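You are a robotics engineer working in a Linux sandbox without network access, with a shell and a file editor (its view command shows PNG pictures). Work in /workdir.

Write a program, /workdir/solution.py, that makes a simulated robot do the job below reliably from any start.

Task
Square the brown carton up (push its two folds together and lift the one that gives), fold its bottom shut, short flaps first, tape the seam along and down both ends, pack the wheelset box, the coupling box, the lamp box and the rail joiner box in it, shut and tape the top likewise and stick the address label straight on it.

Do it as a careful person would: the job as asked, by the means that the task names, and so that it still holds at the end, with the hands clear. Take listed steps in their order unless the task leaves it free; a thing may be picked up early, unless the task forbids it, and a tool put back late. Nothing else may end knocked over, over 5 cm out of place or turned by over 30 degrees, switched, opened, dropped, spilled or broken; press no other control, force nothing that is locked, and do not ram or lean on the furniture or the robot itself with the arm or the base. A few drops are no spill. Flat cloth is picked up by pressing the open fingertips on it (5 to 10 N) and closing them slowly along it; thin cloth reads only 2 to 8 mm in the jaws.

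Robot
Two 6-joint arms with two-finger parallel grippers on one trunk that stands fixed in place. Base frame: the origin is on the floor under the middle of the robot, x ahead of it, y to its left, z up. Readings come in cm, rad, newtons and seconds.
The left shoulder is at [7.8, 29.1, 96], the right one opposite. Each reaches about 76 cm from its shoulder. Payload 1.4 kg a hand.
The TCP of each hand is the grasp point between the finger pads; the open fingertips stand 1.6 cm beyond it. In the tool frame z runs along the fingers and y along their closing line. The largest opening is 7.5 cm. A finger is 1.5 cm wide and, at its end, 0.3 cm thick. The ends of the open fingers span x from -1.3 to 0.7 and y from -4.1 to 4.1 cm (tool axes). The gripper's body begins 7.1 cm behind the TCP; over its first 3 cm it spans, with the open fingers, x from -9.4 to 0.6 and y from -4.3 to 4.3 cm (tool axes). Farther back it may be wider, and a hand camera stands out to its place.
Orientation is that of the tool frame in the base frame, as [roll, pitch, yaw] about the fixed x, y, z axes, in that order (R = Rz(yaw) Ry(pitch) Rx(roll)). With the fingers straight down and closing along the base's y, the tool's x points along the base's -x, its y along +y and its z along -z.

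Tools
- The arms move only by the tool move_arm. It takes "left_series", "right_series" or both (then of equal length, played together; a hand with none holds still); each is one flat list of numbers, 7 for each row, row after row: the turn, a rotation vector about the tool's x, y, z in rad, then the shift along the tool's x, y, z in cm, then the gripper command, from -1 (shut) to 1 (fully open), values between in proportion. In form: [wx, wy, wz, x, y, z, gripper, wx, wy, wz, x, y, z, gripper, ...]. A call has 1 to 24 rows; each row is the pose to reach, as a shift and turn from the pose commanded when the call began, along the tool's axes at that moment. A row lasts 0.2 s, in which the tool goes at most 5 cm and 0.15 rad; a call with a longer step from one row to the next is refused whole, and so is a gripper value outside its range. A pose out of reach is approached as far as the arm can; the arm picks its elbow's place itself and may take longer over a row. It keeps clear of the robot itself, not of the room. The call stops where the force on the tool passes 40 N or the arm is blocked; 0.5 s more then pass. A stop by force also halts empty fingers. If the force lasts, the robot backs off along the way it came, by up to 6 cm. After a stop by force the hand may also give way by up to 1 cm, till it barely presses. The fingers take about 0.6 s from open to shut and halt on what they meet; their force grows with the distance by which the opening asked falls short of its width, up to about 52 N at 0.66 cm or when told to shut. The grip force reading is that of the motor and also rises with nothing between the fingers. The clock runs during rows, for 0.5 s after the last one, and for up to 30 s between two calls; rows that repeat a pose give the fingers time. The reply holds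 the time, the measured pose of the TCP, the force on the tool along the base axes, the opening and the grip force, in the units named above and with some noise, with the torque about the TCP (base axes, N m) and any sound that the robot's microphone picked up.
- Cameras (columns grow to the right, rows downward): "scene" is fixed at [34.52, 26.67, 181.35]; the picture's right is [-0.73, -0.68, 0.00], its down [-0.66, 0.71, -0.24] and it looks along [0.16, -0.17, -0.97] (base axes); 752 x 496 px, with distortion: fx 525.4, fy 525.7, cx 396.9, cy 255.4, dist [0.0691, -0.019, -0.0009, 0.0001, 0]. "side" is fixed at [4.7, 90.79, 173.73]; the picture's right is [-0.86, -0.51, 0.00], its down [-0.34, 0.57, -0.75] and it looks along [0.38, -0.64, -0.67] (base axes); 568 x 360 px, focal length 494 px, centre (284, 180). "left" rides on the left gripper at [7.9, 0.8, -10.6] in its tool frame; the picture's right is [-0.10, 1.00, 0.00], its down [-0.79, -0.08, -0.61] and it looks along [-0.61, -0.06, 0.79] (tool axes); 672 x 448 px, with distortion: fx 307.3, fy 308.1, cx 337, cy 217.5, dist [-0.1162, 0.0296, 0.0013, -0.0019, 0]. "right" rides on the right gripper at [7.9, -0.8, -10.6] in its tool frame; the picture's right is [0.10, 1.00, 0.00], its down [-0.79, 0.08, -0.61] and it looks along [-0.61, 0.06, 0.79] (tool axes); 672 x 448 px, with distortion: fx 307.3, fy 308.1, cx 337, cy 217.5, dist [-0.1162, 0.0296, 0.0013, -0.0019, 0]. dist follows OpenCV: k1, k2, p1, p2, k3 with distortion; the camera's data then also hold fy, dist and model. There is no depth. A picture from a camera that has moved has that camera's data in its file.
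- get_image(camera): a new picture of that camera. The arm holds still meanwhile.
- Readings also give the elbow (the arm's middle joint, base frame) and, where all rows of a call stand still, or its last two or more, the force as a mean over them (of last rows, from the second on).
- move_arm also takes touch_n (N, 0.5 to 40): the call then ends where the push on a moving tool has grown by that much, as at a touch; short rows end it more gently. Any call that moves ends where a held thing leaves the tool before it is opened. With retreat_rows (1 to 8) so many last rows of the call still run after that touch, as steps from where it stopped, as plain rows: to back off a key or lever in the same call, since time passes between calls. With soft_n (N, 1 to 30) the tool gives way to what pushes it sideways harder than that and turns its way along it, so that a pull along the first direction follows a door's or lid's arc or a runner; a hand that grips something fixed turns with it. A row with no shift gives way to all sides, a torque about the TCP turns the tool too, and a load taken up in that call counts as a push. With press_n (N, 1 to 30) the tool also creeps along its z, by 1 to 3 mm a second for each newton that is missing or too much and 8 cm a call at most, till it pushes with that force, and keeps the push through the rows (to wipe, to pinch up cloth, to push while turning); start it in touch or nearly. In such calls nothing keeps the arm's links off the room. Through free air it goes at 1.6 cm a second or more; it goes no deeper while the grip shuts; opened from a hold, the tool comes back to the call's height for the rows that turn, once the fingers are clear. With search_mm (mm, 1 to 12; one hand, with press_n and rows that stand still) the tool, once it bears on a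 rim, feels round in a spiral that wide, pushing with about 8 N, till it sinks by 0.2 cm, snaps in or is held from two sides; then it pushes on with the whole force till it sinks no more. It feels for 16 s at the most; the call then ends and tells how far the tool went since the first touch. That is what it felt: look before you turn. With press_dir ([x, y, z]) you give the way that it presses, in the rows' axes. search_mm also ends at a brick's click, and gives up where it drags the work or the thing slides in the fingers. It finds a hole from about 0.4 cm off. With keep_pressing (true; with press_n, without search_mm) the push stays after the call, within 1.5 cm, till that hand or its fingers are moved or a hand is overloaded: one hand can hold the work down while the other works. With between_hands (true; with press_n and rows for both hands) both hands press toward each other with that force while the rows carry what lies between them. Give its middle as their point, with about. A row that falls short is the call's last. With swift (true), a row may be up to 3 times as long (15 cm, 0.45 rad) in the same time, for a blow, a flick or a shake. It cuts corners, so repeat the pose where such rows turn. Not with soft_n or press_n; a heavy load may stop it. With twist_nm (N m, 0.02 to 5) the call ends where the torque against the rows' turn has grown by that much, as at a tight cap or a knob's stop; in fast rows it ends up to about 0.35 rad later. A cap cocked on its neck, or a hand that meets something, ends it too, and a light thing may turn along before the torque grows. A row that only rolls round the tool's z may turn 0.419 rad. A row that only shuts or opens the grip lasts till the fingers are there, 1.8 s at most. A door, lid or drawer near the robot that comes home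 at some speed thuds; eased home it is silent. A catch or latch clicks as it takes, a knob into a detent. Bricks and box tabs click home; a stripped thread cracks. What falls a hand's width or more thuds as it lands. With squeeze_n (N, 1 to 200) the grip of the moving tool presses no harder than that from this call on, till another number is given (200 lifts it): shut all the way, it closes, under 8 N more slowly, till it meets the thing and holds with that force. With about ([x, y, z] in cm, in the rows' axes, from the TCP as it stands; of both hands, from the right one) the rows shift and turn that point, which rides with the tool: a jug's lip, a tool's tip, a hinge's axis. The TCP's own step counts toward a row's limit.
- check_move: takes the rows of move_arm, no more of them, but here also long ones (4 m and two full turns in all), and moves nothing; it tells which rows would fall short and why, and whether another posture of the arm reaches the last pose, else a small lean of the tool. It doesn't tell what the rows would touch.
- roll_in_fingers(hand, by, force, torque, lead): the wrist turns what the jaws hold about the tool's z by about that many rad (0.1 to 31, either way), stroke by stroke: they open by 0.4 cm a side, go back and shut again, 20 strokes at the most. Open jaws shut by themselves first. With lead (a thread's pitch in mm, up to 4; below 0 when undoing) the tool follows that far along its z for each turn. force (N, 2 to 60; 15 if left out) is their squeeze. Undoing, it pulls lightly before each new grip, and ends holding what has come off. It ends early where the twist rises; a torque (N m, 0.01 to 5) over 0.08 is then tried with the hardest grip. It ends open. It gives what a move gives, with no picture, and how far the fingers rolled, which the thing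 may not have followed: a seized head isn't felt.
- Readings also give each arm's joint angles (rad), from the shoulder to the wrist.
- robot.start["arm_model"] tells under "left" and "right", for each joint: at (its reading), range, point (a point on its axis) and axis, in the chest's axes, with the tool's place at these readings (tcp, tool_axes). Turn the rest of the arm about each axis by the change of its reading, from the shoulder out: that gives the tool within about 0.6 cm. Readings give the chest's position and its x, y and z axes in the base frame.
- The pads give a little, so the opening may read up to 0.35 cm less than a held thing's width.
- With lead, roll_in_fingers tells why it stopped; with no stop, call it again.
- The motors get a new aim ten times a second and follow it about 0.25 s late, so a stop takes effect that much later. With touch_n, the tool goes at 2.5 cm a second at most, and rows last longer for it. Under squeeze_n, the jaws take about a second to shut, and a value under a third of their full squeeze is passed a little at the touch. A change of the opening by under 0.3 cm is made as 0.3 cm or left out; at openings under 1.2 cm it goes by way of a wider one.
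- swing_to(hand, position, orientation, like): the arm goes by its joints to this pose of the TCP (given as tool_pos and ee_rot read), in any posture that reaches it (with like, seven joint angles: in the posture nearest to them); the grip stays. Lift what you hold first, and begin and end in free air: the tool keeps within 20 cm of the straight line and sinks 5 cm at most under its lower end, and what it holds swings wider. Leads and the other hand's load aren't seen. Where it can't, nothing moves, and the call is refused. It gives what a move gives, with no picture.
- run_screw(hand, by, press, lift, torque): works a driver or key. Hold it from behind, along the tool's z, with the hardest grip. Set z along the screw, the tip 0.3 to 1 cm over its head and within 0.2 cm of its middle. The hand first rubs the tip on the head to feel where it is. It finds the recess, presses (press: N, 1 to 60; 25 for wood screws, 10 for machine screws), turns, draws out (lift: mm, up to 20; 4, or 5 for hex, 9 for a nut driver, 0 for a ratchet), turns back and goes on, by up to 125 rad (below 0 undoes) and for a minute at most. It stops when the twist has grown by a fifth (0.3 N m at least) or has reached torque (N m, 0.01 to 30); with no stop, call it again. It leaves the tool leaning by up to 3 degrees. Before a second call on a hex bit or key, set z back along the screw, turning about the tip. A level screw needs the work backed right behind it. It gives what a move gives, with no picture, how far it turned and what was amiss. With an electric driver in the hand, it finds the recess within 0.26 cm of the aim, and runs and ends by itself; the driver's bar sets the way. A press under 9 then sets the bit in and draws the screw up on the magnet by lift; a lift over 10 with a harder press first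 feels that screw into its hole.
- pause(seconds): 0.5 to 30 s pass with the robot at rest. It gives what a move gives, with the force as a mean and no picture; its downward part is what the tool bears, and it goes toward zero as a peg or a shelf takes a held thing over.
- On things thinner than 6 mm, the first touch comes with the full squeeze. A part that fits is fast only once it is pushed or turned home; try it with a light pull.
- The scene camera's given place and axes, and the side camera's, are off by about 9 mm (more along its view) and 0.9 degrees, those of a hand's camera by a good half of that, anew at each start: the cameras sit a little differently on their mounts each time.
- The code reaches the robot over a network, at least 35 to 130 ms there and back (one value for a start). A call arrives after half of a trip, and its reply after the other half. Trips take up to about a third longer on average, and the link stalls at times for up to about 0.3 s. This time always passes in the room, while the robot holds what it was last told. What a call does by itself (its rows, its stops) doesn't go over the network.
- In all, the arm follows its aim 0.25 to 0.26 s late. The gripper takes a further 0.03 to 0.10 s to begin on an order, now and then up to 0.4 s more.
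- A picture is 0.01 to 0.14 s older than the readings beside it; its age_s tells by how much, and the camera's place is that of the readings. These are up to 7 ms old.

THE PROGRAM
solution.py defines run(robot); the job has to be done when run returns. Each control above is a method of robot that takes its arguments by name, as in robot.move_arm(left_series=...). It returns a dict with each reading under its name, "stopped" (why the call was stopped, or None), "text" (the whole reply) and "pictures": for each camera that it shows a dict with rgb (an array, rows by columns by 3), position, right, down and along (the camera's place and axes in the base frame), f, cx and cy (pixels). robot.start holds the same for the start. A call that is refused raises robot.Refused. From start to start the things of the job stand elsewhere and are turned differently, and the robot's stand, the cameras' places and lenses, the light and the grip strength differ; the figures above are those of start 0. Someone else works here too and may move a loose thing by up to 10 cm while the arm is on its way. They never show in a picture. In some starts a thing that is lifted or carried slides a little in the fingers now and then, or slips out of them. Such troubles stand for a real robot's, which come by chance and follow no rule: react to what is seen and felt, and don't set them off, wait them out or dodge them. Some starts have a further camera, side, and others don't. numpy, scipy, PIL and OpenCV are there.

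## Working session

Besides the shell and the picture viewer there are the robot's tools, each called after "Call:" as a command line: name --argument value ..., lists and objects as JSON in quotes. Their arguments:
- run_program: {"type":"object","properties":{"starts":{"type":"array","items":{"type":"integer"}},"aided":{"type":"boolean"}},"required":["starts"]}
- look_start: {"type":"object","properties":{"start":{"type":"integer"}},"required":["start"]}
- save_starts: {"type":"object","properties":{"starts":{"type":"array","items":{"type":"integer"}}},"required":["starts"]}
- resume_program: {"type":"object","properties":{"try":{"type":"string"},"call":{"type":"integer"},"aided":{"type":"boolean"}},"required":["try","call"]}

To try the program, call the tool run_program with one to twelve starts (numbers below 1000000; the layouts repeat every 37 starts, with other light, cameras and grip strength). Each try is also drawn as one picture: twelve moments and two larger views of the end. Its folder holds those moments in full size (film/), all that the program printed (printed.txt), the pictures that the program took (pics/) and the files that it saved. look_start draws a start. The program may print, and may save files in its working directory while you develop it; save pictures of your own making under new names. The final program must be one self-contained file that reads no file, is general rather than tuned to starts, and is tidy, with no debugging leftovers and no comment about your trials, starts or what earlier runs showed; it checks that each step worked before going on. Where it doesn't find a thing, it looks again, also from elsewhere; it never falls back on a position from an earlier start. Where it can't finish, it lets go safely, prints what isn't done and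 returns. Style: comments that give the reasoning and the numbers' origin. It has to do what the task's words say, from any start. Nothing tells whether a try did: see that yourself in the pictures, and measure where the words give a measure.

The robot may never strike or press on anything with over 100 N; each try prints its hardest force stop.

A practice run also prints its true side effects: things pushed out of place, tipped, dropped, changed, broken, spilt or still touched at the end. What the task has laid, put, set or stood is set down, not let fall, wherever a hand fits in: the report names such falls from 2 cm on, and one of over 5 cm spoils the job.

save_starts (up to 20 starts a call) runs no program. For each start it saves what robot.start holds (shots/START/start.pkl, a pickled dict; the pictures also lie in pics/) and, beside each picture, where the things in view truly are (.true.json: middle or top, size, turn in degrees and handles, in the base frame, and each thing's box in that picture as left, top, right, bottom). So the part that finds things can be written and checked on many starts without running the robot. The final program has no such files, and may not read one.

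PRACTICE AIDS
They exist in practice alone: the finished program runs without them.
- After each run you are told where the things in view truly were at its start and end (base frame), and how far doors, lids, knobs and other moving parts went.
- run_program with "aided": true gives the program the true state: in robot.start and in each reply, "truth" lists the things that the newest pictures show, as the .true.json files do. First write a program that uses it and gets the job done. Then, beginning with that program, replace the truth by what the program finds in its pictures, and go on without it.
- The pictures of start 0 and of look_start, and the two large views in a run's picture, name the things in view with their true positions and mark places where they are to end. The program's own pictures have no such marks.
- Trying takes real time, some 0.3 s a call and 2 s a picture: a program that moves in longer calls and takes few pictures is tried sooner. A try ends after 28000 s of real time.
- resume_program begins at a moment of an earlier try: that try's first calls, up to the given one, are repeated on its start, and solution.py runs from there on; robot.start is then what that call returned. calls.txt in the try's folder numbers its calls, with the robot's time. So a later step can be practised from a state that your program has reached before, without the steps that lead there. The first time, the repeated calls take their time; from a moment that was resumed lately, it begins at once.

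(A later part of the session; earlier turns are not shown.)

Call:
run_program --starts '[3,5,82,84,86,87,88,89,90,91]' --aided true

```text
start 3: the program ran to its end; ended at 582 s after 295 calls; force stops 0; side effects: none; picture: runs/097_start3/film.png
truly, at the start (base frame, cm): brown carton middle [44.9, 33.0, 80.2], turned -79.0 degrees; wheelset box middle [70.1, -20.5, 83.1], turned 165.0 degrees; brown carton inside top [41.0, 32.2, 87.6], turned -79.0 degrees; coupling box middle [72.7, -11.5, 82.6], turned 167.0 degrees; lamp box middle [60.2, -17.8, 82.8], turned 163.0 degrees; rail joiner box middle [62.9, -8.8, 82.7], turned 163.0 degrees; address label middle [50.1, -10.1, 88.9], turned 75.0 degrees; label feeder middle [47.6, -9.4, 85.1], turned 75.0 degrees; brown carton back bottom flap middle [39.6, 17.1, 81.1], turned to 0.0 degrees (shut 90.0, open 0.0); brown carton front bottom flap middle [36.8, 31.3, 80.2], turned to 0.0 degrees (shut 90.0, open 0.0); spares board middle [60.8, -13.0, 80.7], turned 75.0 degrees; brown carton left bottom flap middle [36.5, 34.6, 80.8], turned to 0.0 degrees (shut 90.0, open 0.0); brown carton back wall middle [47.7, 18.7, 81.1], turned to 178.0 degrees (shut 90.0, open 0.0); brown carton left wall middle [44.2, 36.2, 80.8], turned to 2.0 degrees (shut 90.0, open 0.0); brown carton back top flap middle [55.8, 20.4, 81.1], turned to 0.0 degrees (shut 90.0, open 0.0); brown carton front top flap middle [53.0, 34.6, 80.2], turned to 0.0 degrees (shut 90.0, open 0.0)
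truly, at the end (base frame, cm): brown carton middle [51.7, 29.6, 80.2], turned -96.0 degrees; wheelset box middle [70.1, -20.5, 83.1], turned 165.0 degrees; brown carton inside top [47.8, 30.0, 87.6], turned -96.0 degrees; coupling box middle [72.7, -11.5, 82.6], turned 167.0 degrees; lamp box middle [60.2, -17.8, 82.8], turned 163.0 degrees; rail joiner box middle [62.9, -8.8, 82.7], turned 163.0 degrees; address label middle [50.1, -10.1, 88.9], turned 75.0 degrees; red tape gun middle [41.8, 63.8, 82.9], turned 109.0 degrees; brown carton left bottom flap middle [44.7, 37.6, 86.8], turned to 0.0 degrees (shut 90.0, open 0.0); brown carton left wall middle [52.5, 36.7, 86.8], turned to 61.4 degrees (shut 90.0, open 0.0); brown carton back bottom flap middle [42.7, 23.6, 93.3], turned to 0.0 degrees (shut 90.0, open 0.0); brown carton front bottom flap middle [43.5, 30.5, 80.2], turned to 0.1 degrees (shut 90.0, open 0.0); brown carton left top flap middle [60.4, 35.8, 86.8], turned to 0.0 degrees (shut 90.0, open 0.0); brown carton back wall middle [50.9, 22.7, 93.3], turned to 118.6 degrees (shut 90.0, open 0.0); brown carton right bottom flap middle [42.3, 16.4, 86.6], turned to 0.0 degrees (shut 90.0, open 0.0)
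truly, parts that move: brown carton back bottom flap turns from 90 (shut) to 0 (open) degrees: 0 at the start, 0 to 0 on the way, 0 at the end; brown carton front bottom flap turns from 90 (shut) to 0 (open) degrees: 0 at the start, 0 to 0.1 on the way, 0.1 at the end; brown carton left bottom flap turns from 90 (shut) to 0 (open) degrees: 0 at the start, 0 to 0 on the way, 0 at the end; brown carton back wall turns from 90 (shut) to 0 (open) degrees: 178 at the start, 45 to 178 on the way, 118.6 at the end; brown carton left wall turns from 90 (shut) to 0 (open) degrees: 2 at the start, 2 to 135 on the way, 61.4 at the end; brown carton back top flap turns from 90 (shut) to 0 (open) degrees: 0 at the start, 0 to 0 on the way, 0 at the end; brown carton front top flap turns from 90 (shut) to 0 (open) degrees: 0 at the start, 0 to 0.1 on the way, 0.1 at the end; brown carton left top flap turns from 90 (shut) to 0 (open) degrees: 0 at the start, 0 to 0 on the way, 0 at the end
[3] nothing was felt where it should be.
[3] nothing was felt where it should be.
[3] nothing was felt where it should be.
[3] nothing was felt where it should be.
[3] nothing was felt where it should be.
[3] nothing was felt where it should be.
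[3] FAILED at call 287 Snag('nothing was felt where it should be') ['attempt:1394']
[3] end call 295 t 581.9 real 662 s

start 5: the program ran to its end; ended at 1472 s after 677 calls; force stops 0; side effects: none; picture: runs/097_start5/film.png
truly, at the start (base frame, cm): brown carton middle [43.0, 7.3, 80.2], turned -93.0 degrees; wheelset box middle [40.0, -22.7, 83.1], turned 0.0 degrees; brown carton inside top [39.0, 7.6, 87.6], turned -93.0 degrees; coupling box middle [39.9, -32.1, 82.6], turned 2.0 degrees; lamp box middle [50.3, -22.7, 82.8], turned -2.0 degrees; rail joiner box middle [50.0, -32.1, 82.7], turned -2.0 degrees; address label middle [62.0, -27.5, 88.9], turned -90.0 degrees; red tape gun middle [46.3, 36.6, 82.9], turned 1.0 degrees; brown carton left bottom flap middle [35.3, 11.1, 80.8], turned to 0.0 degrees (shut 90.0, open 0.0); brown carton left wall middle [43.2, 10.6, 80.8], turned to 2.0 degrees (shut 90.0, open 0.0); brown carton front bottom flap middle [34.7, 7.8, 80.2], turned to 0.0 degrees (shut 90.0, open 0.0); brown carton left top flap middle [51.0, 10.1, 80.8], turned to 0.0 degrees (shut 90.0, open 0.0); brown carton front top flap middle [51.2, 6.8, 80.2], turned to 0.0 degrees (shut 90.0, open 0.0); spares board middle [51.0, -27.5, 80.7], turned -90.0 degrees; brown carton back bottom flap middle [33.9, -6.6, 81.1], turned to 0.0 degrees (shut 90.0, open 0.0); brown carton back wall middle [42.1, -7.1, 81.1], turned to 178.0 degrees (shut 90.0, open 0.0)
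truly, at the end (base frame, cm): brown carton middle [55.5, 13.0, 84.7], turned -110.0 degrees; brown carton inside top [48.6, 15.6, 80.8], turned -110.0 degrees; lamp box middle [48.4, 21.0, 82.1], turned 71.0 degrees; rail joiner box middle [45.1, 11.4, 82.0], turned 70.0 degrees; address label middle [46.0, 16.4, 89.5], turned -20.0 degrees; red tape gun middle [46.0, 37.1, 82.9], turned 2.0 degrees; brown carton left wall middle [52.2, 25.6, 84.7], turned to 89.8 degrees (shut 90.0, open 0.0); spares board middle [51.0, -27.5, 80.7], turned -90.0 degrees; brown carton left top flap middle [51.0, 22.1, 88.9], turned to 89.9 degrees (shut 90.0, open 0.0); brown carton back wall middle [41.6, 18.1, 84.7], turned to 90.2 degrees (shut 90.0, open 0.0); brown carton back top flap middle [45.0, 16.9, 89.3], turned to 90.2 degrees (shut 90.0, open 0.0); brown carton left bottom flap middle [51.0, 22.1, 80.5], turned to 89.7 degrees (shut 90.0, open 0.0)
truly, parts that move: brown carton left bottom flap turns from 90 (shut) to 0 (open) degrees: 0 at the start, -0.3 to 136.6 on the way, 89.7 at the end; brown carton left wall turns from 90 (shut) to 0 (open) degrees: 2 at the start, 2 to 135 on the way, 89.8 at the end; brown carton front bottom flap turns from 90 (shut) to 0 (open) degrees: 0 at the start, -2.4 to 90.3 on the way, 90 at the end; brown carton left top flap turns from 90 (shut) to 0 (open) degrees: 0 at the start, 0 to 129.8 on the way, 89.9 at the end; brown carton front top flap turns from 90 (shut) to 0 (open) degrees: 0 at the start, -0.5 to 90.3 on the way, 90.2 at the end; brown carton back bottom flap turns from 90 (shut) to 0 (open) degrees: 0 at the start, -0.8 to 90.3 on the way, 90 at the end; brown carton back wall turns from 90 (shut) to 0 (open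) degrees: 178 at the start, 45 to 178 on the way, 90.2 at the end; brown carton back top flap turns from 90 (shut) to 0 (open) degrees: 0 at the start, -3 to 90.4 on the way, 90.2 at the end
[14] the tape wasn't cut.
[16] ## label 644 (([ 0. , -0.3]), (0.1)) true (([-0. , -0.1,  0.4]), -0.2, 1)
[16] ## label 677 (([ 0.1, -0.1]), (0.6)) true (([-0.2, -0.1, -0.1]), 0.2, 0)
[16] end call 677 t 1470.8 real 1595 s

start 82: the program ran to its end; ended at 1317 s after 628 calls; force stops 0; side effects: none; picture: runs/097_start82/film.png
truly, at the start (base frame, cm): brown carton middle [50.4, 17.5, 80.2], turned -97.0 degrees; wheelset box middle [50.0, -17.7, 83.1], turned 0.0 degrees; brown carton inside top [46.5, 18.0, 87.6], turned -97.0 degrees; coupling box middle [49.9, -27.1, 82.6], turned 2.0 degrees; lamp box middle [60.3, -17.7, 82.8], turned -2.0 degrees; rail joiner box middle [60.0, -27.1, 82.7], turned -2.0 degrees; address label middle [72.0, -22.5, 88.9], turned -90.0 degrees; brown carton back bottom flap middle [40.3, 4.2, 81.1], turned to 0.0 degrees (shut 90.0, open 0.0); brown carton right bottom flap middle [40.3, 0.9, 80.4], turned to -0.0 degrees (shut 90.0, open 0.0); brown carton front bottom flap middle [42.2, 18.5, 80.2], turned to 0.0 degrees (shut 90.0, open 0.0); brown carton left bottom flap middle [43.0, 21.7, 80.8], turned to 0.0 degrees (shut 90.0, open 0.0); brown carton back wall middle [48.5, 3.1, 81.1], turned to 178.0 degrees (shut 90.0, open 0.0); brown carton right wall middle [48.1, -0.1, 80.4], turned to 2.0 degrees (shut 90.0, open 0.0); brown carton left wall middle [50.8, 20.7, 80.8], turned to 2.0 degrees (shut 90.0, open 0.0); brown carton back top flap middle [56.7, 2.0, 81.1], turned to 0.0 degrees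 (shut 90.0, open 0.0); brown carton right top flap middle [55.9, -1.2, 80.4], turned to -0.0 degrees (shut 90.0, open 0.0)
truly, at the end (base frame, cm): brown carton middle [56.5, 11.5, 84.7], turned -111.0 degrees; wheelset box middle [54.4, 16.9, 82.4], turned 71.0 degrees; brown carton inside top [49.6, 14.2, 80.8], turned -111.0 degrees; coupling box middle [51.4, 8.2, 81.9], turned 71.0 degrees; lamp box middle [49.2, 18.9, 82.1], turned 69.0 degrees; rail joiner box middle [46.1, 9.9, 82.0], turned 69.0 degrees; address label middle [47.2, 14.9, 89.5], turned -21.0 degrees; red tape gun middle [56.4, 43.1, 82.9], turned -4.0 degrees; ballast bowl middle [3.0, 82.0, 83.4], turned -90.0 degrees; brown carton left wall middle [53.3, 24.2, 84.7], turned to 89.9 degrees (shut 90.0, open 0.0); brown carton left top flap middle [52.0, 20.7, 88.9], turned to 89.9 degrees (shut 90.0, open 0.0); brown carton back wall middle [42.6, 16.8, 84.7], turned to 90.1 degrees (shut 90.0, open 0.0); brown carton back top flap middle [46.1, 15.5, 89.3], turned to 90.2 degrees (shut 90.0, open 0.0)
truly, parts that move: brown carton back bottom flap turns from 90 (shut) to 0 (open) degrees: 0 at the start, -0.4 to 90.3 on the way, 90 at the end; brown carton right bottom flap turns from 90 (shut) to 0 (open) degrees: -0 at the start, -1.8 to 136 on the way, 89.7 at the end; brown carton front bottom flap turns from 90 (shut) to 0 (open) degrees: 0 at the start, -0.8 to 90.3 on the way, 90 at the end; brown carton left bottom flap turns from 90 (shut) to 0 (open) degrees: 0 at the start, -0.2 to 135.9 on the way, 89.7 at the end; brown carton back wall turns from 90 (shut) to 0 (open) degrees: 178 at the start, 45 to 178 on the way, 90.1 at the end; brown carton right wall turns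 from 90 (shut) to 0 (open) degrees: 2 at the start, 2 to 91.8 on the way, 89.9 at the end; brown carton left wall turns from 90 (shut) to 0 (open) degrees: 2 at the start, 2 to 135 on the way, 89.9 at the end; brown carton back top flap turns from 90 (shut) to 0 (open) degrees: 0 at the start, -2.5 to 90.3 on the way, 90.2 at the end
[16] ## label 595 (([ 0.2, -0.4]), (0.4)) true (([ 0.2, -0.3,  0.7]), -0.3, 6)
[16] ## label 628 (([ 0.2, -0.4]), (-0.5)) true (([ 0.1, -0.2, -0.1]), -0.3, 0)
[16] end call 628 t 1315.3 real 1473 s

start 84: the program ran to its end; ended at 1371 s after 635 calls; force stops 0; side effects: none; picture: runs/097_start84/film.png
truly, at the start (base frame, cm): wheelset box middle [52.4, -7.5, 83.1], turned -1.0 degrees; brown carton inside top [44.4, 25.9, 87.6], turned -92.0 degrees; coupling box middle [52.2, -16.9, 82.6], turned 1.0 degrees; lamp box middle [62.7, -7.6, 82.8], turned -3.0 degrees; rail joiner box middle [62.3, -17.0, 82.7], turned -3.0 degrees; address label middle [74.4, -12.6, 88.9], turned -91.0 degrees; brown carton back bottom flap middle [39.6, 11.5, 81.1], turned to 0.0 degrees (shut 90.0, open 0.0); brown carton front bottom flap middle [40.1, 26.0, 80.2], turned to 0.0 degrees (shut 90.0, open 0.0); brown carton left bottom flap middle [40.6, 29.2, 80.8], turned to 0.0 degrees (shut 90.0, open 0.0); brown carton back wall middle [47.9, 11.2, 81.1], turned to 178.0 degrees (shut 90.0, open 0.0); brown carton right wall middle [47.8, 8.0, 80.4], turned to 2.0 degrees (shut 90.0, open 0.0); spares board middle [63.4, -12.5, 80.7], turned -91.0 degrees; brown carton left wall middle [48.5, 29.0, 80.8], turned to 2.0 degrees (shut 90.0, open 0.0); brown carton back top flap middle [56.1, 11.0, 81.1], turned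 to 0.0 degrees (shut 90.0, open 0.0); brown carton right top flap middle [55.6, 7.7, 80.4], turned to -0.0 degrees (shut 90.0, open 0.0); brown carton front top flap middle [56.6, 25.4, 80.2], turned to 0.0 degrees (shut 90.0, open 0.0)
truly, at the end (base frame, cm): brown carton middle [55.4, 11.9, 84.7], turned -109.0 degrees; wheelset box middle [53.0, 17.2, 82.4], turned 71.0 degrees; brown carton inside top [48.4, 14.4, 80.8], turned -109.0 degrees; coupling box middle [49.8, 8.6, 81.9], turned -108.0 degrees; lamp box middle [48.0, 19.1, 82.1], turned 71.0 degrees; rail joiner box middle [45.0, 10.4, 82.0], turned -109.0 degrees; address label middle [46.1, 15.1, 89.5], turned -20.0 degrees; red tape gun middle [57.6, 51.2, 82.9], turned -7.0 degrees; brown carton left wall middle [51.9, 24.4, 84.7], turned to 89.7 degrees (shut 90.0, open 0.0); brown carton left top flap middle [50.7, 20.9, 88.9], turned to 89.9 degrees (shut 90.0, open 0.0); brown carton back wall middle [41.3, 16.8, 84.7], turned to 90.3 degrees (shut 90.0, open 0.0); brown carton back top flap middle [44.8, 15.6, 89.3], turned to 90.2 degrees (shut 90.0, open 0.0)
truly, parts that move: brown carton back bottom flap turns from 90 (shut) to 0 (open) degrees: 0 at the start, -0.9 to 90.3 on the way, 90 at the end; brown carton front bottom flap turns from 90 (shut) to 0 (open) degrees: 0 at the start, -0.4 to 90.3 on the way, 90 at the end; brown carton left bottom flap turns from 90 (shut) to 0 (open) degrees: 0 at the start, -0.7 to 136.4 on the way, 89.7 at the end; brown carton back wall turns from 90 (shut) to 0 (open) degrees: 178 at the start, 45 to 178 on the way, 90.3 at the end; brown carton right wall turns from 90 (shut) to 0 (open) degrees: 2 at the start, 2 to 135 on the way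, 89.7 at the end; brown carton left wall turns from 90 (shut) to 0 (open) degrees: 2 at the start, 2 to 135 on the way, 89.7 at the end; brown carton back top flap turns from 90 (shut) to 0 (open) degrees: 0 at the start, -0.2 to 90.3 on the way, 90.2 at the end; brown carton right top flap turns from 90 (shut) to 0 (open) degrees: -0 at the start, -0.8 to 136 on the way, 89.9 at the end
[16] ## label 601 (([-0. , -0.5]), (-0.2)) true (([-0.2, -0.2,  0.4]), 0.0, 0)
[16] ## label 635 (([-0. , -0.5]), (-0.2)) true (([-0.1, -0.2, -0.1]), 0.0, 0)
[16] end call 635 t 1370.0 real 1480 s

start 86: the program ran to its end; ended at 1315 s after 625 calls; force stops 0; side effects: none; picture: runs/097_start86/film.png
truly, at the start (base frame, cm): brown carton middle [49.0, 14.6, 80.2], turned -84.0 degrees; wheelset box middle [50.0, -17.7, 83.1], turned 0.0 degrees; brown carton inside top [45.1, 14.2, 87.6], turned -84.0 degrees; coupling box middle [49.9, -27.1, 82.6], turned 2.0 degrees; lamp box middle [60.3, -17.7, 82.8], turned -2.0 degrees; rail joiner box middle [60.0, -27.1, 82.7], turned -2.0 degrees; address label middle [72.0, -22.5, 88.9], turned -90.0 degrees; brown carton left bottom flap middle [40.9, 17.0, 80.8], turned to 0.0 degrees (shut 90.0, open 0.0); brown carton front bottom flap middle [40.8, 13.7, 80.2], turned to 0.0 degrees (shut 90.0, open 0.0); brown carton left wall middle [48.7, 17.8, 80.8], turned to 2.0 degrees (shut 90.0, open 0.0); red tape gun middle [55.5, 38.4, 82.9], turned 2.0 degrees; brown carton left top flap middle [56.5, 18.7, 80.8], turned to 0.0 degrees (shut 90.0, open 0.0); brown carton front top flap middle [57.2, 15.5, 80.2], turned to 0.0 degrees (shut 90.0, open 0.0); brown carton back bottom flap middle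 [42.3, -0.7, 81.1], turned to 0.0 degrees (shut 90.0, open 0.0); brown carton back wall middle [50.6, 0.2, 81.1], turned to 178.0 degrees (shut 90.0, open 0.0); brown carton right bottom flap middle [43.1, -3.9, 80.4], turned to -0.0 degrees (shut 90.0, open 0.0)
truly, at the end (base frame, cm): brown carton middle [55.0, 11.8, 84.7], turned -110.0 degrees; wheelset box middle [53.2, 17.6, 82.4], turned 70.0 degrees; brown carton inside top [48.0, 14.4, 80.8], turned -110.0 degrees; coupling box middle [49.3, 8.3, 81.9], turned 71.0 degrees; lamp box middle [47.7, 19.3, 82.1], turned 70.0 degrees; rail joiner box middle [44.5, 10.1, 82.0], turned 72.0 degrees; address label middle [45.5, 15.0, 89.5], turned -20.0 degrees; red tape gun middle [55.9, 38.7, 82.9], turned 2.0 degrees; brown carton left wall middle [51.7, 24.4, 84.7], turned to 89.8 degrees (shut 90.0, open 0.0); brown carton left top flap middle [50.5, 20.9, 88.9], turned to 89.9 degrees (shut 90.0, open 0.0); ballast bowl middle [3.0, 82.0, 83.4], turned -90.0 degrees; brown carton back wall middle [41.1, 16.9, 84.7], turned to 90.2 degrees (shut 90.0, open 0.0); brown carton back top flap middle [44.5, 15.6, 89.3], turned to 90.2 degrees (shut 90.0, open 0.0)
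truly, parts that move: brown carton left bottom flap turns from 90 (shut) to 0 (open) degrees: 0 at the start, -0.5 to 136.2 on the way, 89.7 at the end; brown carton front bottom flap turns from 90 (shut) to 0 (open) degrees: 0 at the start, -0.1 to 90.3 on the way, 90 at the end; brown carton left wall turns from 90 (shut) to 0 (open) degrees: 2 at the start, 2 to 135 on the way, 89.8 at the end; brown carton left top flap turns from 90 (shut) to 0 (open) degrees: 0 at the start, 0 to 129.8 on the way, 89.9 at the end; brown carton front top flap turns from 90 (shut) to 0 (open) degrees: 0 at the start, -0.4 to 90.3 on the way, 90.2 at the end; brown carton back bottom flap turns from 90 (shut) to 0 (open) degrees: 0 at the start, -0.3 to 90.3 on the way, 90 at the end; brown carton back wall turns from 90 (shut) to 0 (open) degrees: 178 at the start, 45 to 178 on the way, 90.2 at the end; brown carton right bottom flap turns from 90 (shut) to 0 (open) degrees: -0 at the start, -0.9 to 135.4 on the way, 89.7 at the end
[16] ## label 591 (([-0.1, -0.2]), (-0.4)) true (([-0.2,  0. ,  0.4]), -0.3, 1)
[16] ## label 625 (([-0.2, -0.3]), (-0.6)) true (([-0.3,  0. , -0.1]), -0.3, 0)
[16] end call 625 t 1313.9 real 1423 s

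start 87: the program ran to its end; ended at 1330 s after 629 calls; force stops 0; side effects: none; picture: runs/097_start87/film.png
truly, at the start (base frame, cm): brown carton middle [46.4, 23.3, 80.2], turned -94.0 degrees; wheelset box middle [45.0, -12.7, 83.1], turned 0.0 degrees; brown carton inside top [42.4, 23.6, 87.6], turned -94.0 degrees; coupling box middle [44.9, -22.1, 82.6], turned 2.0 degrees; lamp box middle [55.3, -12.7, 82.8], turned -2.0 degrees; rail joiner box middle [55.0, -22.1, 82.7], turned -2.0 degrees; address label middle [67.0, -17.5, 88.9], turned -90.0 degrees; spares board middle [56.0, -17.5, 80.7], turned -90.0 degrees; brown carton back bottom flap middle [37.1, 9.4, 81.1], turned to 0.0 degrees (shut 90.0, open 0.0); brown carton front bottom flap middle [38.1, 23.9, 80.2], turned to 0.0 degrees (shut 90.0, open 0.0); brown carton left bottom flap middle [38.8, 27.1, 80.8], turned to 0.0 degrees (shut 90.0, open 0.0); brown carton back wall middle [45.3, 8.8, 81.1], turned to 178.0 degrees (shut 90.0, open 0.0); brown carton right wall middle [45.1, 5.5, 80.4], turned to 2.0 degrees (shut 90.0, open 0.0); brown carton left wall middle [46.6, 26.5, 80.8], turned to 2.0 degrees (shut 90.0, open 0.0); label feeder middle [69.6, -17.5, 85.1], turned -90.0 degrees; brown carton back top flap middle [53.5, 8.2, 81.1], turned to 0.0 degrees (shut 90.0, open 0.0)
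truly, at the end (base frame, cm): brown carton middle [53.9, 11.3, 84.7], turned -113.0 degrees; wheelset box middle [52.0, 17.1, 82.4], turned 67.0 degrees; brown carton inside top [47.1, 14.2, 80.8], turned -113.0 degrees; coupling box middle [48.2, 8.2, 81.9], turned 68.0 degrees; lamp box middle [47.0, 19.2, 82.1], turned 67.0 degrees; rail joiner box middle [43.2, 9.9, 82.0], turned 68.0 degrees; address label middle [44.6, 15.3, 89.5], turned -24.0 degrees; red tape gun middle [52.5, 47.1, 82.9], turned -10.0 degrees; brown carton left wall middle [51.3, 24.0, 84.7], turned to 89.6 degrees (shut 90.0, open 0.0); brown carton left top flap middle [49.8, 20.6, 88.9], turned to 89.9 degrees (shut 90.0, open 0.0); brown carton back wall middle [40.2, 17.1, 84.7], turned to 90.4 degrees (shut 90.0, open 0.0); brown carton back top flap middle [43.6, 15.6, 89.3], turned to 90.2 degrees (shut 90.0, open 0.0); brown carton left bottom flap middle [49.8, 20.6, 80.5], turned to 89.7 degrees (shut 90.0, open 0.0)
truly, parts that move: brown carton back bottom flap turns from 90 (shut) to 0 (open) degrees: 0 at the start, -0.4 to 90.3 on the way, 90 at the end; brown carton front bottom flap turns from 90 (shut) to 0 (open) degrees: 0 at the start, -1.9 to 90.3 on the way, 90 at the end; brown carton left bottom flap turns from 90 (shut) to 0 (open) degrees: 0 at the start, -0.2 to 136.1 on the way, 89.7 at the end; brown carton back wall turns from 90 (shut) to 0 (open) degrees: 178 at the start, 45 to 178 on the way, 90.4 at the end; brown carton right wall turns from 90 (shut) to 0 (open) degrees: 2 at the start, 2 to 135 on the way, 89.6 at the end; brown carton left wall turns from 90 (shut) to 0 (open) degrees: 2 at the start, 2 to 135 on the way, 89.6 at the end; brown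 carton back top flap turns from 90 (shut) to 0 (open) degrees: 0 at the start, 0 to 90.3 on the way, 90.2 at the end; brown carton right top flap turns from 90 (shut) to 0 (open) degrees: -0 at the start, -0.3 to 136.3 on the way, 89.9 at the end
[16] ## label 596 (([-0.1, -0.2]), (-1.1)) true (([-0.2, -0.1,  0.5]), -1.1, 2)
[16] ## label 629 (([-0.1, -0.2]), (-0.6)) true (([-0.3, -0.1, -0.1]), -1.1, 0)
[16] end call 629 t 1328.5 real 1438 s

start 88: the program ran to its end; ended at 1427 s after 675 calls; force stops 0; side effects: none; picture: runs/097_start88/film.png
truly, at the start (base frame, cm): brown carton middle [46.6, 24.4, 80.2], turned -83.0 degrees; wheelset box middle [46.5, -7.6, 83.1], turned 1.0 degrees; brown carton inside top [42.6, 24.0, 87.6], turned -83.0 degrees; coupling box middle [46.6, -17.0, 82.6], turned 3.0 degrees; lamp box middle [56.8, -7.5, 82.8], turned -1.0 degrees; rail joiner box middle [56.7, -16.9, 82.7], turned -1.0 degrees; address label middle [68.6, -12.2, 88.9], turned -89.0 degrees; brown carton back bottom flap middle [40.0, 9.1, 81.1], turned to 0.0 degrees (shut 90.0, open 0.0); brown carton front bottom flap middle [38.4, 23.5, 80.2], turned to 0.0 degrees (shut 90.0, open 0.0); spares board middle [57.6, -12.3, 80.7], turned -89.0 degrees; brown carton left bottom flap middle [38.4, 26.8, 80.8], turned to 0.0 degrees (shut 90.0, open 0.0); brown carton right bottom flap middle [40.8, 5.9, 80.4], turned to -0.0 degrees (shut 90.0, open 0.0); brown carton back wall middle [48.2, 10.0, 81.1], turned to 178.0 degrees (shut 90.0, open 0.0); brown carton left wall middle [46.2, 27.7, 80.8], turned to 2.0 degrees (shut 90.0, open 0.0); brown carton back top flap middle [56.4, 11.0, 81.1], turned to 0.0 degrees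 (shut 90.0, open 0.0); brown carton front top flap middle [54.8, 25.4, 80.2], turned to 0.0 degrees (shut 90.0, open 0.0)
truly, at the end (base frame, cm): brown carton middle [53.2, 11.3, 84.7], turned -113.0 degrees; wheelset box middle [51.3, 16.7, 82.4], turned 68.0 degrees; brown carton inside top [46.3, 14.2, 80.8], turned -113.0 degrees; coupling box middle [47.9, 8.0, 81.9], turned 69.0 degrees; lamp box middle [46.1, 18.9, 82.1], turned 68.0 degrees; rail joiner box middle [42.6, 9.7, 82.0], turned 69.0 degrees; address label middle [44.0, 14.9, 89.5], turned -24.0 degrees; red tape gun middle [52.3, 48.9, 82.9], turned -6.0 degrees; brown carton left wall middle [50.5, 24.0, 84.7], turned to 89.8 degrees (shut 90.0, open 0.0); brown carton left top flap middle [49.1, 20.6, 88.9], turned to 90.0 degrees (shut 90.0, open 0.0); brown carton back wall middle [39.5, 17.1, 84.7], turned to 90.2 degrees (shut 90.0, open 0.0); brown carton back top flap middle [42.9, 15.7, 89.3], turned to 90.3 degrees (shut 90.0, open 0.0); brown carton left bottom flap middle [49.1, 20.6, 80.5], turned to 89.7 degrees (shut 90.0, open 0.0)
truly, parts that move: brown carton back bottom flap turns from 90 (shut) to 0 (open) degrees: 0 at the start, -0.5 to 90.3 on the way, 90 at the end; brown carton front bottom flap turns from 90 (shut) to 0 (open) degrees: 0 at the start, -1.9 to 90.3 on the way, 90 at the end; brown carton left bottom flap turns from 90 (shut) to 0 (open) degrees: 0 at the start, -0.5 to 136 on the way, 89.7 at the end; brown carton right bottom flap turns from 90 (shut) to 0 (open) degrees: -0 at the start, -0.3 to 135.6 on the way, 89.7 at the end; brown carton back wall turns from 90 (shut) to 0 (open) degrees: 178 at the start, 45 to 178 on the way, 90.2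 at the end; brown carton left wall turns from 90 (shut) to 0 (open) degrees: 2 at the start, 2 to 135 on the way, 89.8 at the end; brown carton back top flap turns from 90 (shut) to 0 (open) degrees: 0 at the start, 0 to 90.3 on the way, 90.3 at the end; brown carton front top flap turns from 90 (shut) to 0 (open) degrees: 0 at the start, -0.6 to 90.3 on the way, 90.2 at the end
[14] the gun has slid in the fingers.
[16] ## label 642 (([-0.2, -0.4]), (-1.4)) true (([-0.2, -0.2,  0.5]), -0.5, 3)
[16] ## label 675 (([-0.3, -0.4]), (-0.8)) true (([-0.3, -0.2, -0.1]), -0.5, 0)
[16] end call 675 t 1425.8 real 1551 s

start 89: the program ran to its end; ended at 1428 s after 667 calls; force stops 0; side effects: none; picture: runs/097_start89/film.png
truly, at the start (base frame, cm): brown carton middle [49.4, 18.4, 80.2], turned -82.0 degrees; wheelset box middle [45.0, -12.7, 83.1], turned 0.0 degrees; brown carton inside top [45.5, 17.8, 87.6], turned -82.0 degrees; coupling box middle [44.9, -22.1, 82.6], turned 2.0 degrees; lamp box middle [55.3, -12.7, 82.8], turned -2.0 degrees; rail joiner box middle [55.0, -22.1, 82.7], turned -2.0 degrees; address label middle [67.0, -17.5, 88.9], turned -90.0 degrees; brown carton front bottom flap middle [41.2, 17.2, 80.2], turned to 0.0 degrees (shut 90.0, open 0.0); brown carton left bottom flap middle [41.1, 20.4, 80.8], turned to 0.0 degrees (shut 90.0, open 0.0); brown carton back bottom flap middle [43.3, 2.8, 81.1], turned to 0.0 degrees (shut 90.0, open 0.0); brown carton right bottom flap middle [44.2, -0.4, 80.4], turned to -0.0 degrees (shut 90.0, open 0.0); brown carton left wall middle [48.9, 21.6, 80.8], turned to 2.0 degrees (shut 90.0, open 0.0); brown carton back wall middle [51.5, 4.0, 81.1], turned to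 178.0 degrees (shut 90.0, open 0.0); brown carton right wall middle [52.0, 0.8, 80.4], turned to 2.0 degrees (shut 90.0, open 0.0); brown carton left top flap middle [56.7, 22.7, 80.8], turned to 0.0 degrees (shut 90.0, open 0.0); brown carton front top flap middle [57.6, 19.5, 80.2], turned to 0.0 degrees (shut 90.0, open 0.0)
truly, at the end (base frame, cm): brown carton middle [52.3, 11.1, 84.7], turned -111.0 degrees; brown carton inside top [45.4, 13.9, 80.8], turned -111.0 degrees; lamp box middle [45.0, 19.1, 82.1], turned 70.0 degrees; rail joiner box middle [41.6, 9.5, 82.0], turned 70.0 degrees; address label middle [43.1, 14.8, 89.5], turned -23.0 degrees; red tape gun middle [51.0, 45.2, 82.9], turned 6.0 degrees; brown carton left wall middle [49.3, 23.8, 84.7], turned to 89.8 degrees (shut 90.0, open 0.0); brown carton left top flap middle [47.9, 20.4, 88.9], turned to 89.9 degrees (shut 90.0, open 0.0); brown carton back wall middle [38.5, 16.5, 84.7], turned to 90.2 degrees (shut 90.0, open 0.0); brown carton back top flap middle [41.9, 15.2, 89.3], turned to 90.2 degrees (shut 90.0, open 0.0); brown carton left bottom flap middle [47.9, 20.4, 80.5], turned to 89.7 degrees (shut 90.0, open 0.0)
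truly, parts that move: brown carton front bottom flap turns from 90 (shut) to 0 (open) degrees: 0 at the start, -0.7 to 90.3 on the way, 90 at the end; brown carton left bottom flap turns from 90 (shut) to 0 (open) degrees: 0 at the start, -0.5 to 137 on the way, 89.7 at the end; brown carton back bottom flap turns from 90 (shut) to 0 (open) degrees: 0 at the start, -0.3 to 90.3 on the way, 90 at the end; brown carton right bottom flap turns from 90 (shut) to 0 (open) degrees: -0 at the start, -0 to 135.5 on the way, 89.7 at the end; brown carton left wall turns from 90 (shut) to 0 (open) degrees: 2 at the start, 2 to 135 on the way, 89.8 at the end; brown carton back wall turns from 90 (shut) to 0 (open) degrees: 178 at the start, 45 to 178 on the way, 90.2 at the end; brown carton right wall turns from 90 (shut) to 0 (open) degrees: 2 at the start, 2 to 92.5 on the way, 89.8 at the end; brown carton left top flap turns from 90 (shut) to 0 (open) degrees: 0 at the start, 0 to 129.8 on the way, 89.9 at the end
[8] a move was stopped: stopped in row 6 (left hand): the held thing left the tool; .
[16] ## label 635 (([ 0.1, -0.2]), (-1.4)) true (([ 0.3, -0. ,  0.5]), 0.0, 2)
[16] ## label 667 (([ 0.1, -0.3]), (-0.4)) true (([ 0.2, -0.1, -0.1]), 0.0, 0)
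[16] end call 667 t 1427.0 real 1565 s

start 90: the program ran to its end; ended at 1374 s after 648 calls; force stops 0; side effects: none; picture: runs/097_start90/film.png
truly, at the start (base frame, cm): brown carton middle [48.7, 25.3, 80.2], turned -89.0 degrees; wheelset box middle [45.0, -7.7, 83.1], turned 0.0 degrees; brown carton inside top [44.7, 25.3, 87.6], turned -89.0 degrees; coupling box middle [44.9, -17.1, 82.6], turned 2.0 degrees; lamp box middle [55.3, -7.7, 82.8], turned -2.0 degrees; rail joiner box middle [55.0, -17.1, 82.7], turned -2.0 degrees; address label middle [67.0, -12.5, 88.9], turned -90.0 degrees; brown carton left bottom flap middle [40.8, 28.5, 80.8], turned to 0.0 degrees (shut 90.0, open 0.0); brown carton front bottom flap middle [40.4, 25.2, 80.2], turned to 0.0 degrees (shut 90.0, open 0.0); spares board middle [56.0, -12.5, 80.7], turned -90.0 degrees; brown carton back bottom flap middle [40.6, 10.7, 81.1], turned to 0.0 degrees (shut 90.0, open 0.0); brown carton left wall middle [48.7, 28.6, 80.8], turned to 2.0 degrees (shut 90.0, open 0.0); brown carton back wall middle [48.8, 10.8, 81.1], turned to 178.0 degrees (shut 90.0, open 0.0); brown carton left top flap middle [56.5, 28.6, 80.8], turned to 0.0 degrees (shut 90.0, open 0.0); brown carton front top flap middle [57.0, 25.4, 80.2], turned to 0.0 degrees (shut 90.0, open 0.0); label feeder middle [69.6, -12.5, 85.1], turned -90.0 degrees
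truly, at the end (base frame, cm): brown carton middle [55.6, 13.1, 84.7], turned -111.0 degrees; wheelset box middle [53.9, 19.1, 82.4], turned 70.0 degrees; brown carton inside top [48.7, 15.8, 80.8], turned -111.0 degrees; lamp box middle [48.3, 21.0, 82.1], turned 69.0 degrees; rail joiner box middle [44.6, 11.2, 82.0], turned -112.0 degrees; address label middle [46.3, 17.0, 89.5], turned -22.0 degrees; red tape gun middle [51.1, 47.4, 82.9], turned 11.0 degrees; brown carton left wall middle [52.6, 25.8, 84.7], turned to 89.8 degrees (shut 90.0, open 0.0); brown carton left top flap middle [51.2, 22.3, 88.9], turned to 89.9 degrees (shut 90.0, open 0.0); brown carton back wall middle [41.7, 18.5, 84.7], turned to 90.2 degrees (shut 90.0, open 0.0); brown carton back top flap middle [45.2, 17.2, 89.3], turned to 90.2 degrees (shut 90.0, open 0.0); brown carton left bottom flap middle [51.2, 22.3, 80.5], turned to 89.7 degrees (shut 90.0, open 0.0)
truly, parts that move: brown carton left bottom flap turns from 90 (shut) to 0 (open) degrees: 0 at the start, 0 to 136.5 on the way, 89.7 at the end; brown carton front bottom flap turns from 90 (shut) to 0 (open) degrees: 0 at the start, -2.2 to 90.3 on the way, 90 at the end; brown carton back bottom flap turns from 90 (shut) to 0 (open) degrees: 0 at the start, 0 to 90.3 on the way, 90 at the end; brown carton left wall turns from 90 (shut) to 0 (open) degrees: 2 at the start, 2 to 135 on the way, 89.8 at the end; brown carton back wall turns from 90 (shut) to 0 (open) degrees: 178 at the start, 45 to 178 on the way, 90.2 at the end; brown carton left top flap turns from 90 (shut) to 0 (open) degrees: 0 at the start, 0 to 129.8 on the way, 89.9 at the end; brown carton front top flap turns from 90 (shut) to 0 (open)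 degrees: 0 at the start, -0.1 to 90.3 on the way, 90.2 at the end; brown carton right top flap turns from 90 (shut) to 0 (open) degrees: -0 at the start, -0.1 to 136.5 on the way, 89.9 at the end
[16] ## label 615 (([-0. , -0.2]), (-0.4)) true (([ 0.3, -0.1,  0.7]), 0.3, 8)
[16] ## label 648 (([ 0.1, -0.2]), (0.0)) true (([ 0.2, -0.1, -0.1]), 0.3, 0)
[16] end call 648 t 1373.3 real 1538 s

start 91: the program ran to its end; ended at 1327 s after 621 calls; force stops 0; side effects: none; picture: runs/097_start91/film.png
truly, at the start (base frame, cm): brown carton middle [47.0, 18.9, 80.2], turned -78.0 degrees; wheelset box middle [45.0, -12.7, 83.1], turned 0.0 degrees; brown carton inside top [43.1, 18.1, 87.6], turned -78.0 degrees; coupling box middle [44.9, -22.1, 82.6], turned 2.0 degrees; lamp box middle [55.3, -12.7, 82.8], turned -2.0 degrees; rail joiner box middle [55.0, -22.1, 82.7], turned -2.0 degrees; address label middle [67.0, -17.5, 88.9], turned -90.0 degrees; brown carton left bottom flap middle [38.6, 20.5, 80.8], turned to 0.0 degrees (shut 90.0, open 0.0); brown carton front bottom flap middle [38.9, 17.2, 80.2], turned to 0.0 degrees (shut 90.0, open 0.0); brown carton left wall middle [46.3, 22.1, 80.8], turned to 2.0 degrees (shut 90.0, open 0.0); brown carton back bottom flap middle [41.9, 3.0, 81.1], turned to 0.0 degrees (shut 90.0, open 0.0); brown carton right bottom flap middle [43.0, -0.1, 80.4], turned to -0.0 degrees (shut 90.0, open 0.0); brown carton back wall middle [50.0, 4.7, 81.1], turned to 178.0 degrees (shut 90.0, open 0.0); brown carton left top flap middle [54.0, 23.7, 80.8], turned to 0.0 degrees (shut 90.0, open 0.0); brown carton right wall middle [50.7, 1.5, 80.4], turned to 2.0 degrees (shut 90.0, open 0.0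); brown carton front top flap middle [55.1, 20.6, 80.2], turned to 0.0 degrees (shut 90.0, open 0.0)
truly, at the end (base frame, cm): brown carton middle [54.1, 11.4, 84.7], turned -114.0 degrees; wheelset box middle [52.3, 17.7, 82.4], turned 67.0 degrees; brown carton inside top [47.4, 14.4, 80.8], turned -114.0 degrees; coupling box middle [48.2, 8.6, 81.9], turned 67.0 degrees; lamp box middle [47.0, 19.7, 82.1], turned 67.0 degrees; rail joiner box middle [43.2, 10.6, 82.0], turned 66.0 degrees; address label middle [44.7, 15.7, 89.5], turned -25.0 degrees; red tape gun middle [51.1, 41.5, 82.9], turned -5.0 degrees; brown carton left wall middle [51.7, 24.1, 84.7], turned to 89.8 degrees (shut 90.0, open 0.0); brown carton left top flap middle [50.2, 20.8, 88.9], turned to 89.9 degrees (shut 90.0, open 0.0); brown carton back wall middle [40.6, 17.4, 84.7], turned to 90.2 degrees (shut 90.0, open 0.0); brown carton back top flap middle [43.9, 15.9, 89.3], turned to 90.2 degrees (shut 90.0, open 0.0); brown carton left bottom flap middle [50.2, 20.8, 80.5], turned to 89.7 degrees (shut 90.0, open 0.0)
truly, parts that move: brown carton left bottom flap turns from 90 (shut) to 0 (open) degrees: 0 at the start, -0.3 to 136.8 on the way, 89.7 at the end; brown carton front bottom flap turns from 90 (shut) to 0 (open) degrees: 0 at the start, -3.5 to 90.3 on the way, 90 at the end; brown carton left wall turns from 90 (shut) to 0 (open) degrees: 2 at the start, 2 to 135 on the way, 89.8 at the end; brown carton back bottom flap turns from 90 (shut) to 0 (open) degrees: 0 at the start, -0.3 to 90.3 on the way, 90 at the end; brown carton right bottom flap turns from 90 (shut) to 0 (open) degrees: -0 at the start, -0.4 to 135.8 on the way, 89.7 at the end; brown carton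 back wall turns from 90 (shut) to 0 (open) degrees: 178 at the start, 45 to 178 on the way, 90.2 at the end; brown carton left top flap turns from 90 (shut) to 0 (open) degrees: 0 at the start, 0 to 129.8 on the way, 89.9 at the end; brown carton right wall turns from 90 (shut) to 0 (open) degrees: 2 at the start, 2 to 92.5 on the way, 89.8 at the end
[16] ## label 588 (([0.3, 0.1]), (-0.8)) true (([0.3, 0.2, 0.5]), -0.1, 1)
[16] ## label 621 (([0.3, 0.2]), (0.5)) true (([ 0.3,  0.2, -0.1]), 0.2, 0)
[16] end call 621 t 1326.0 real 1490 s
```

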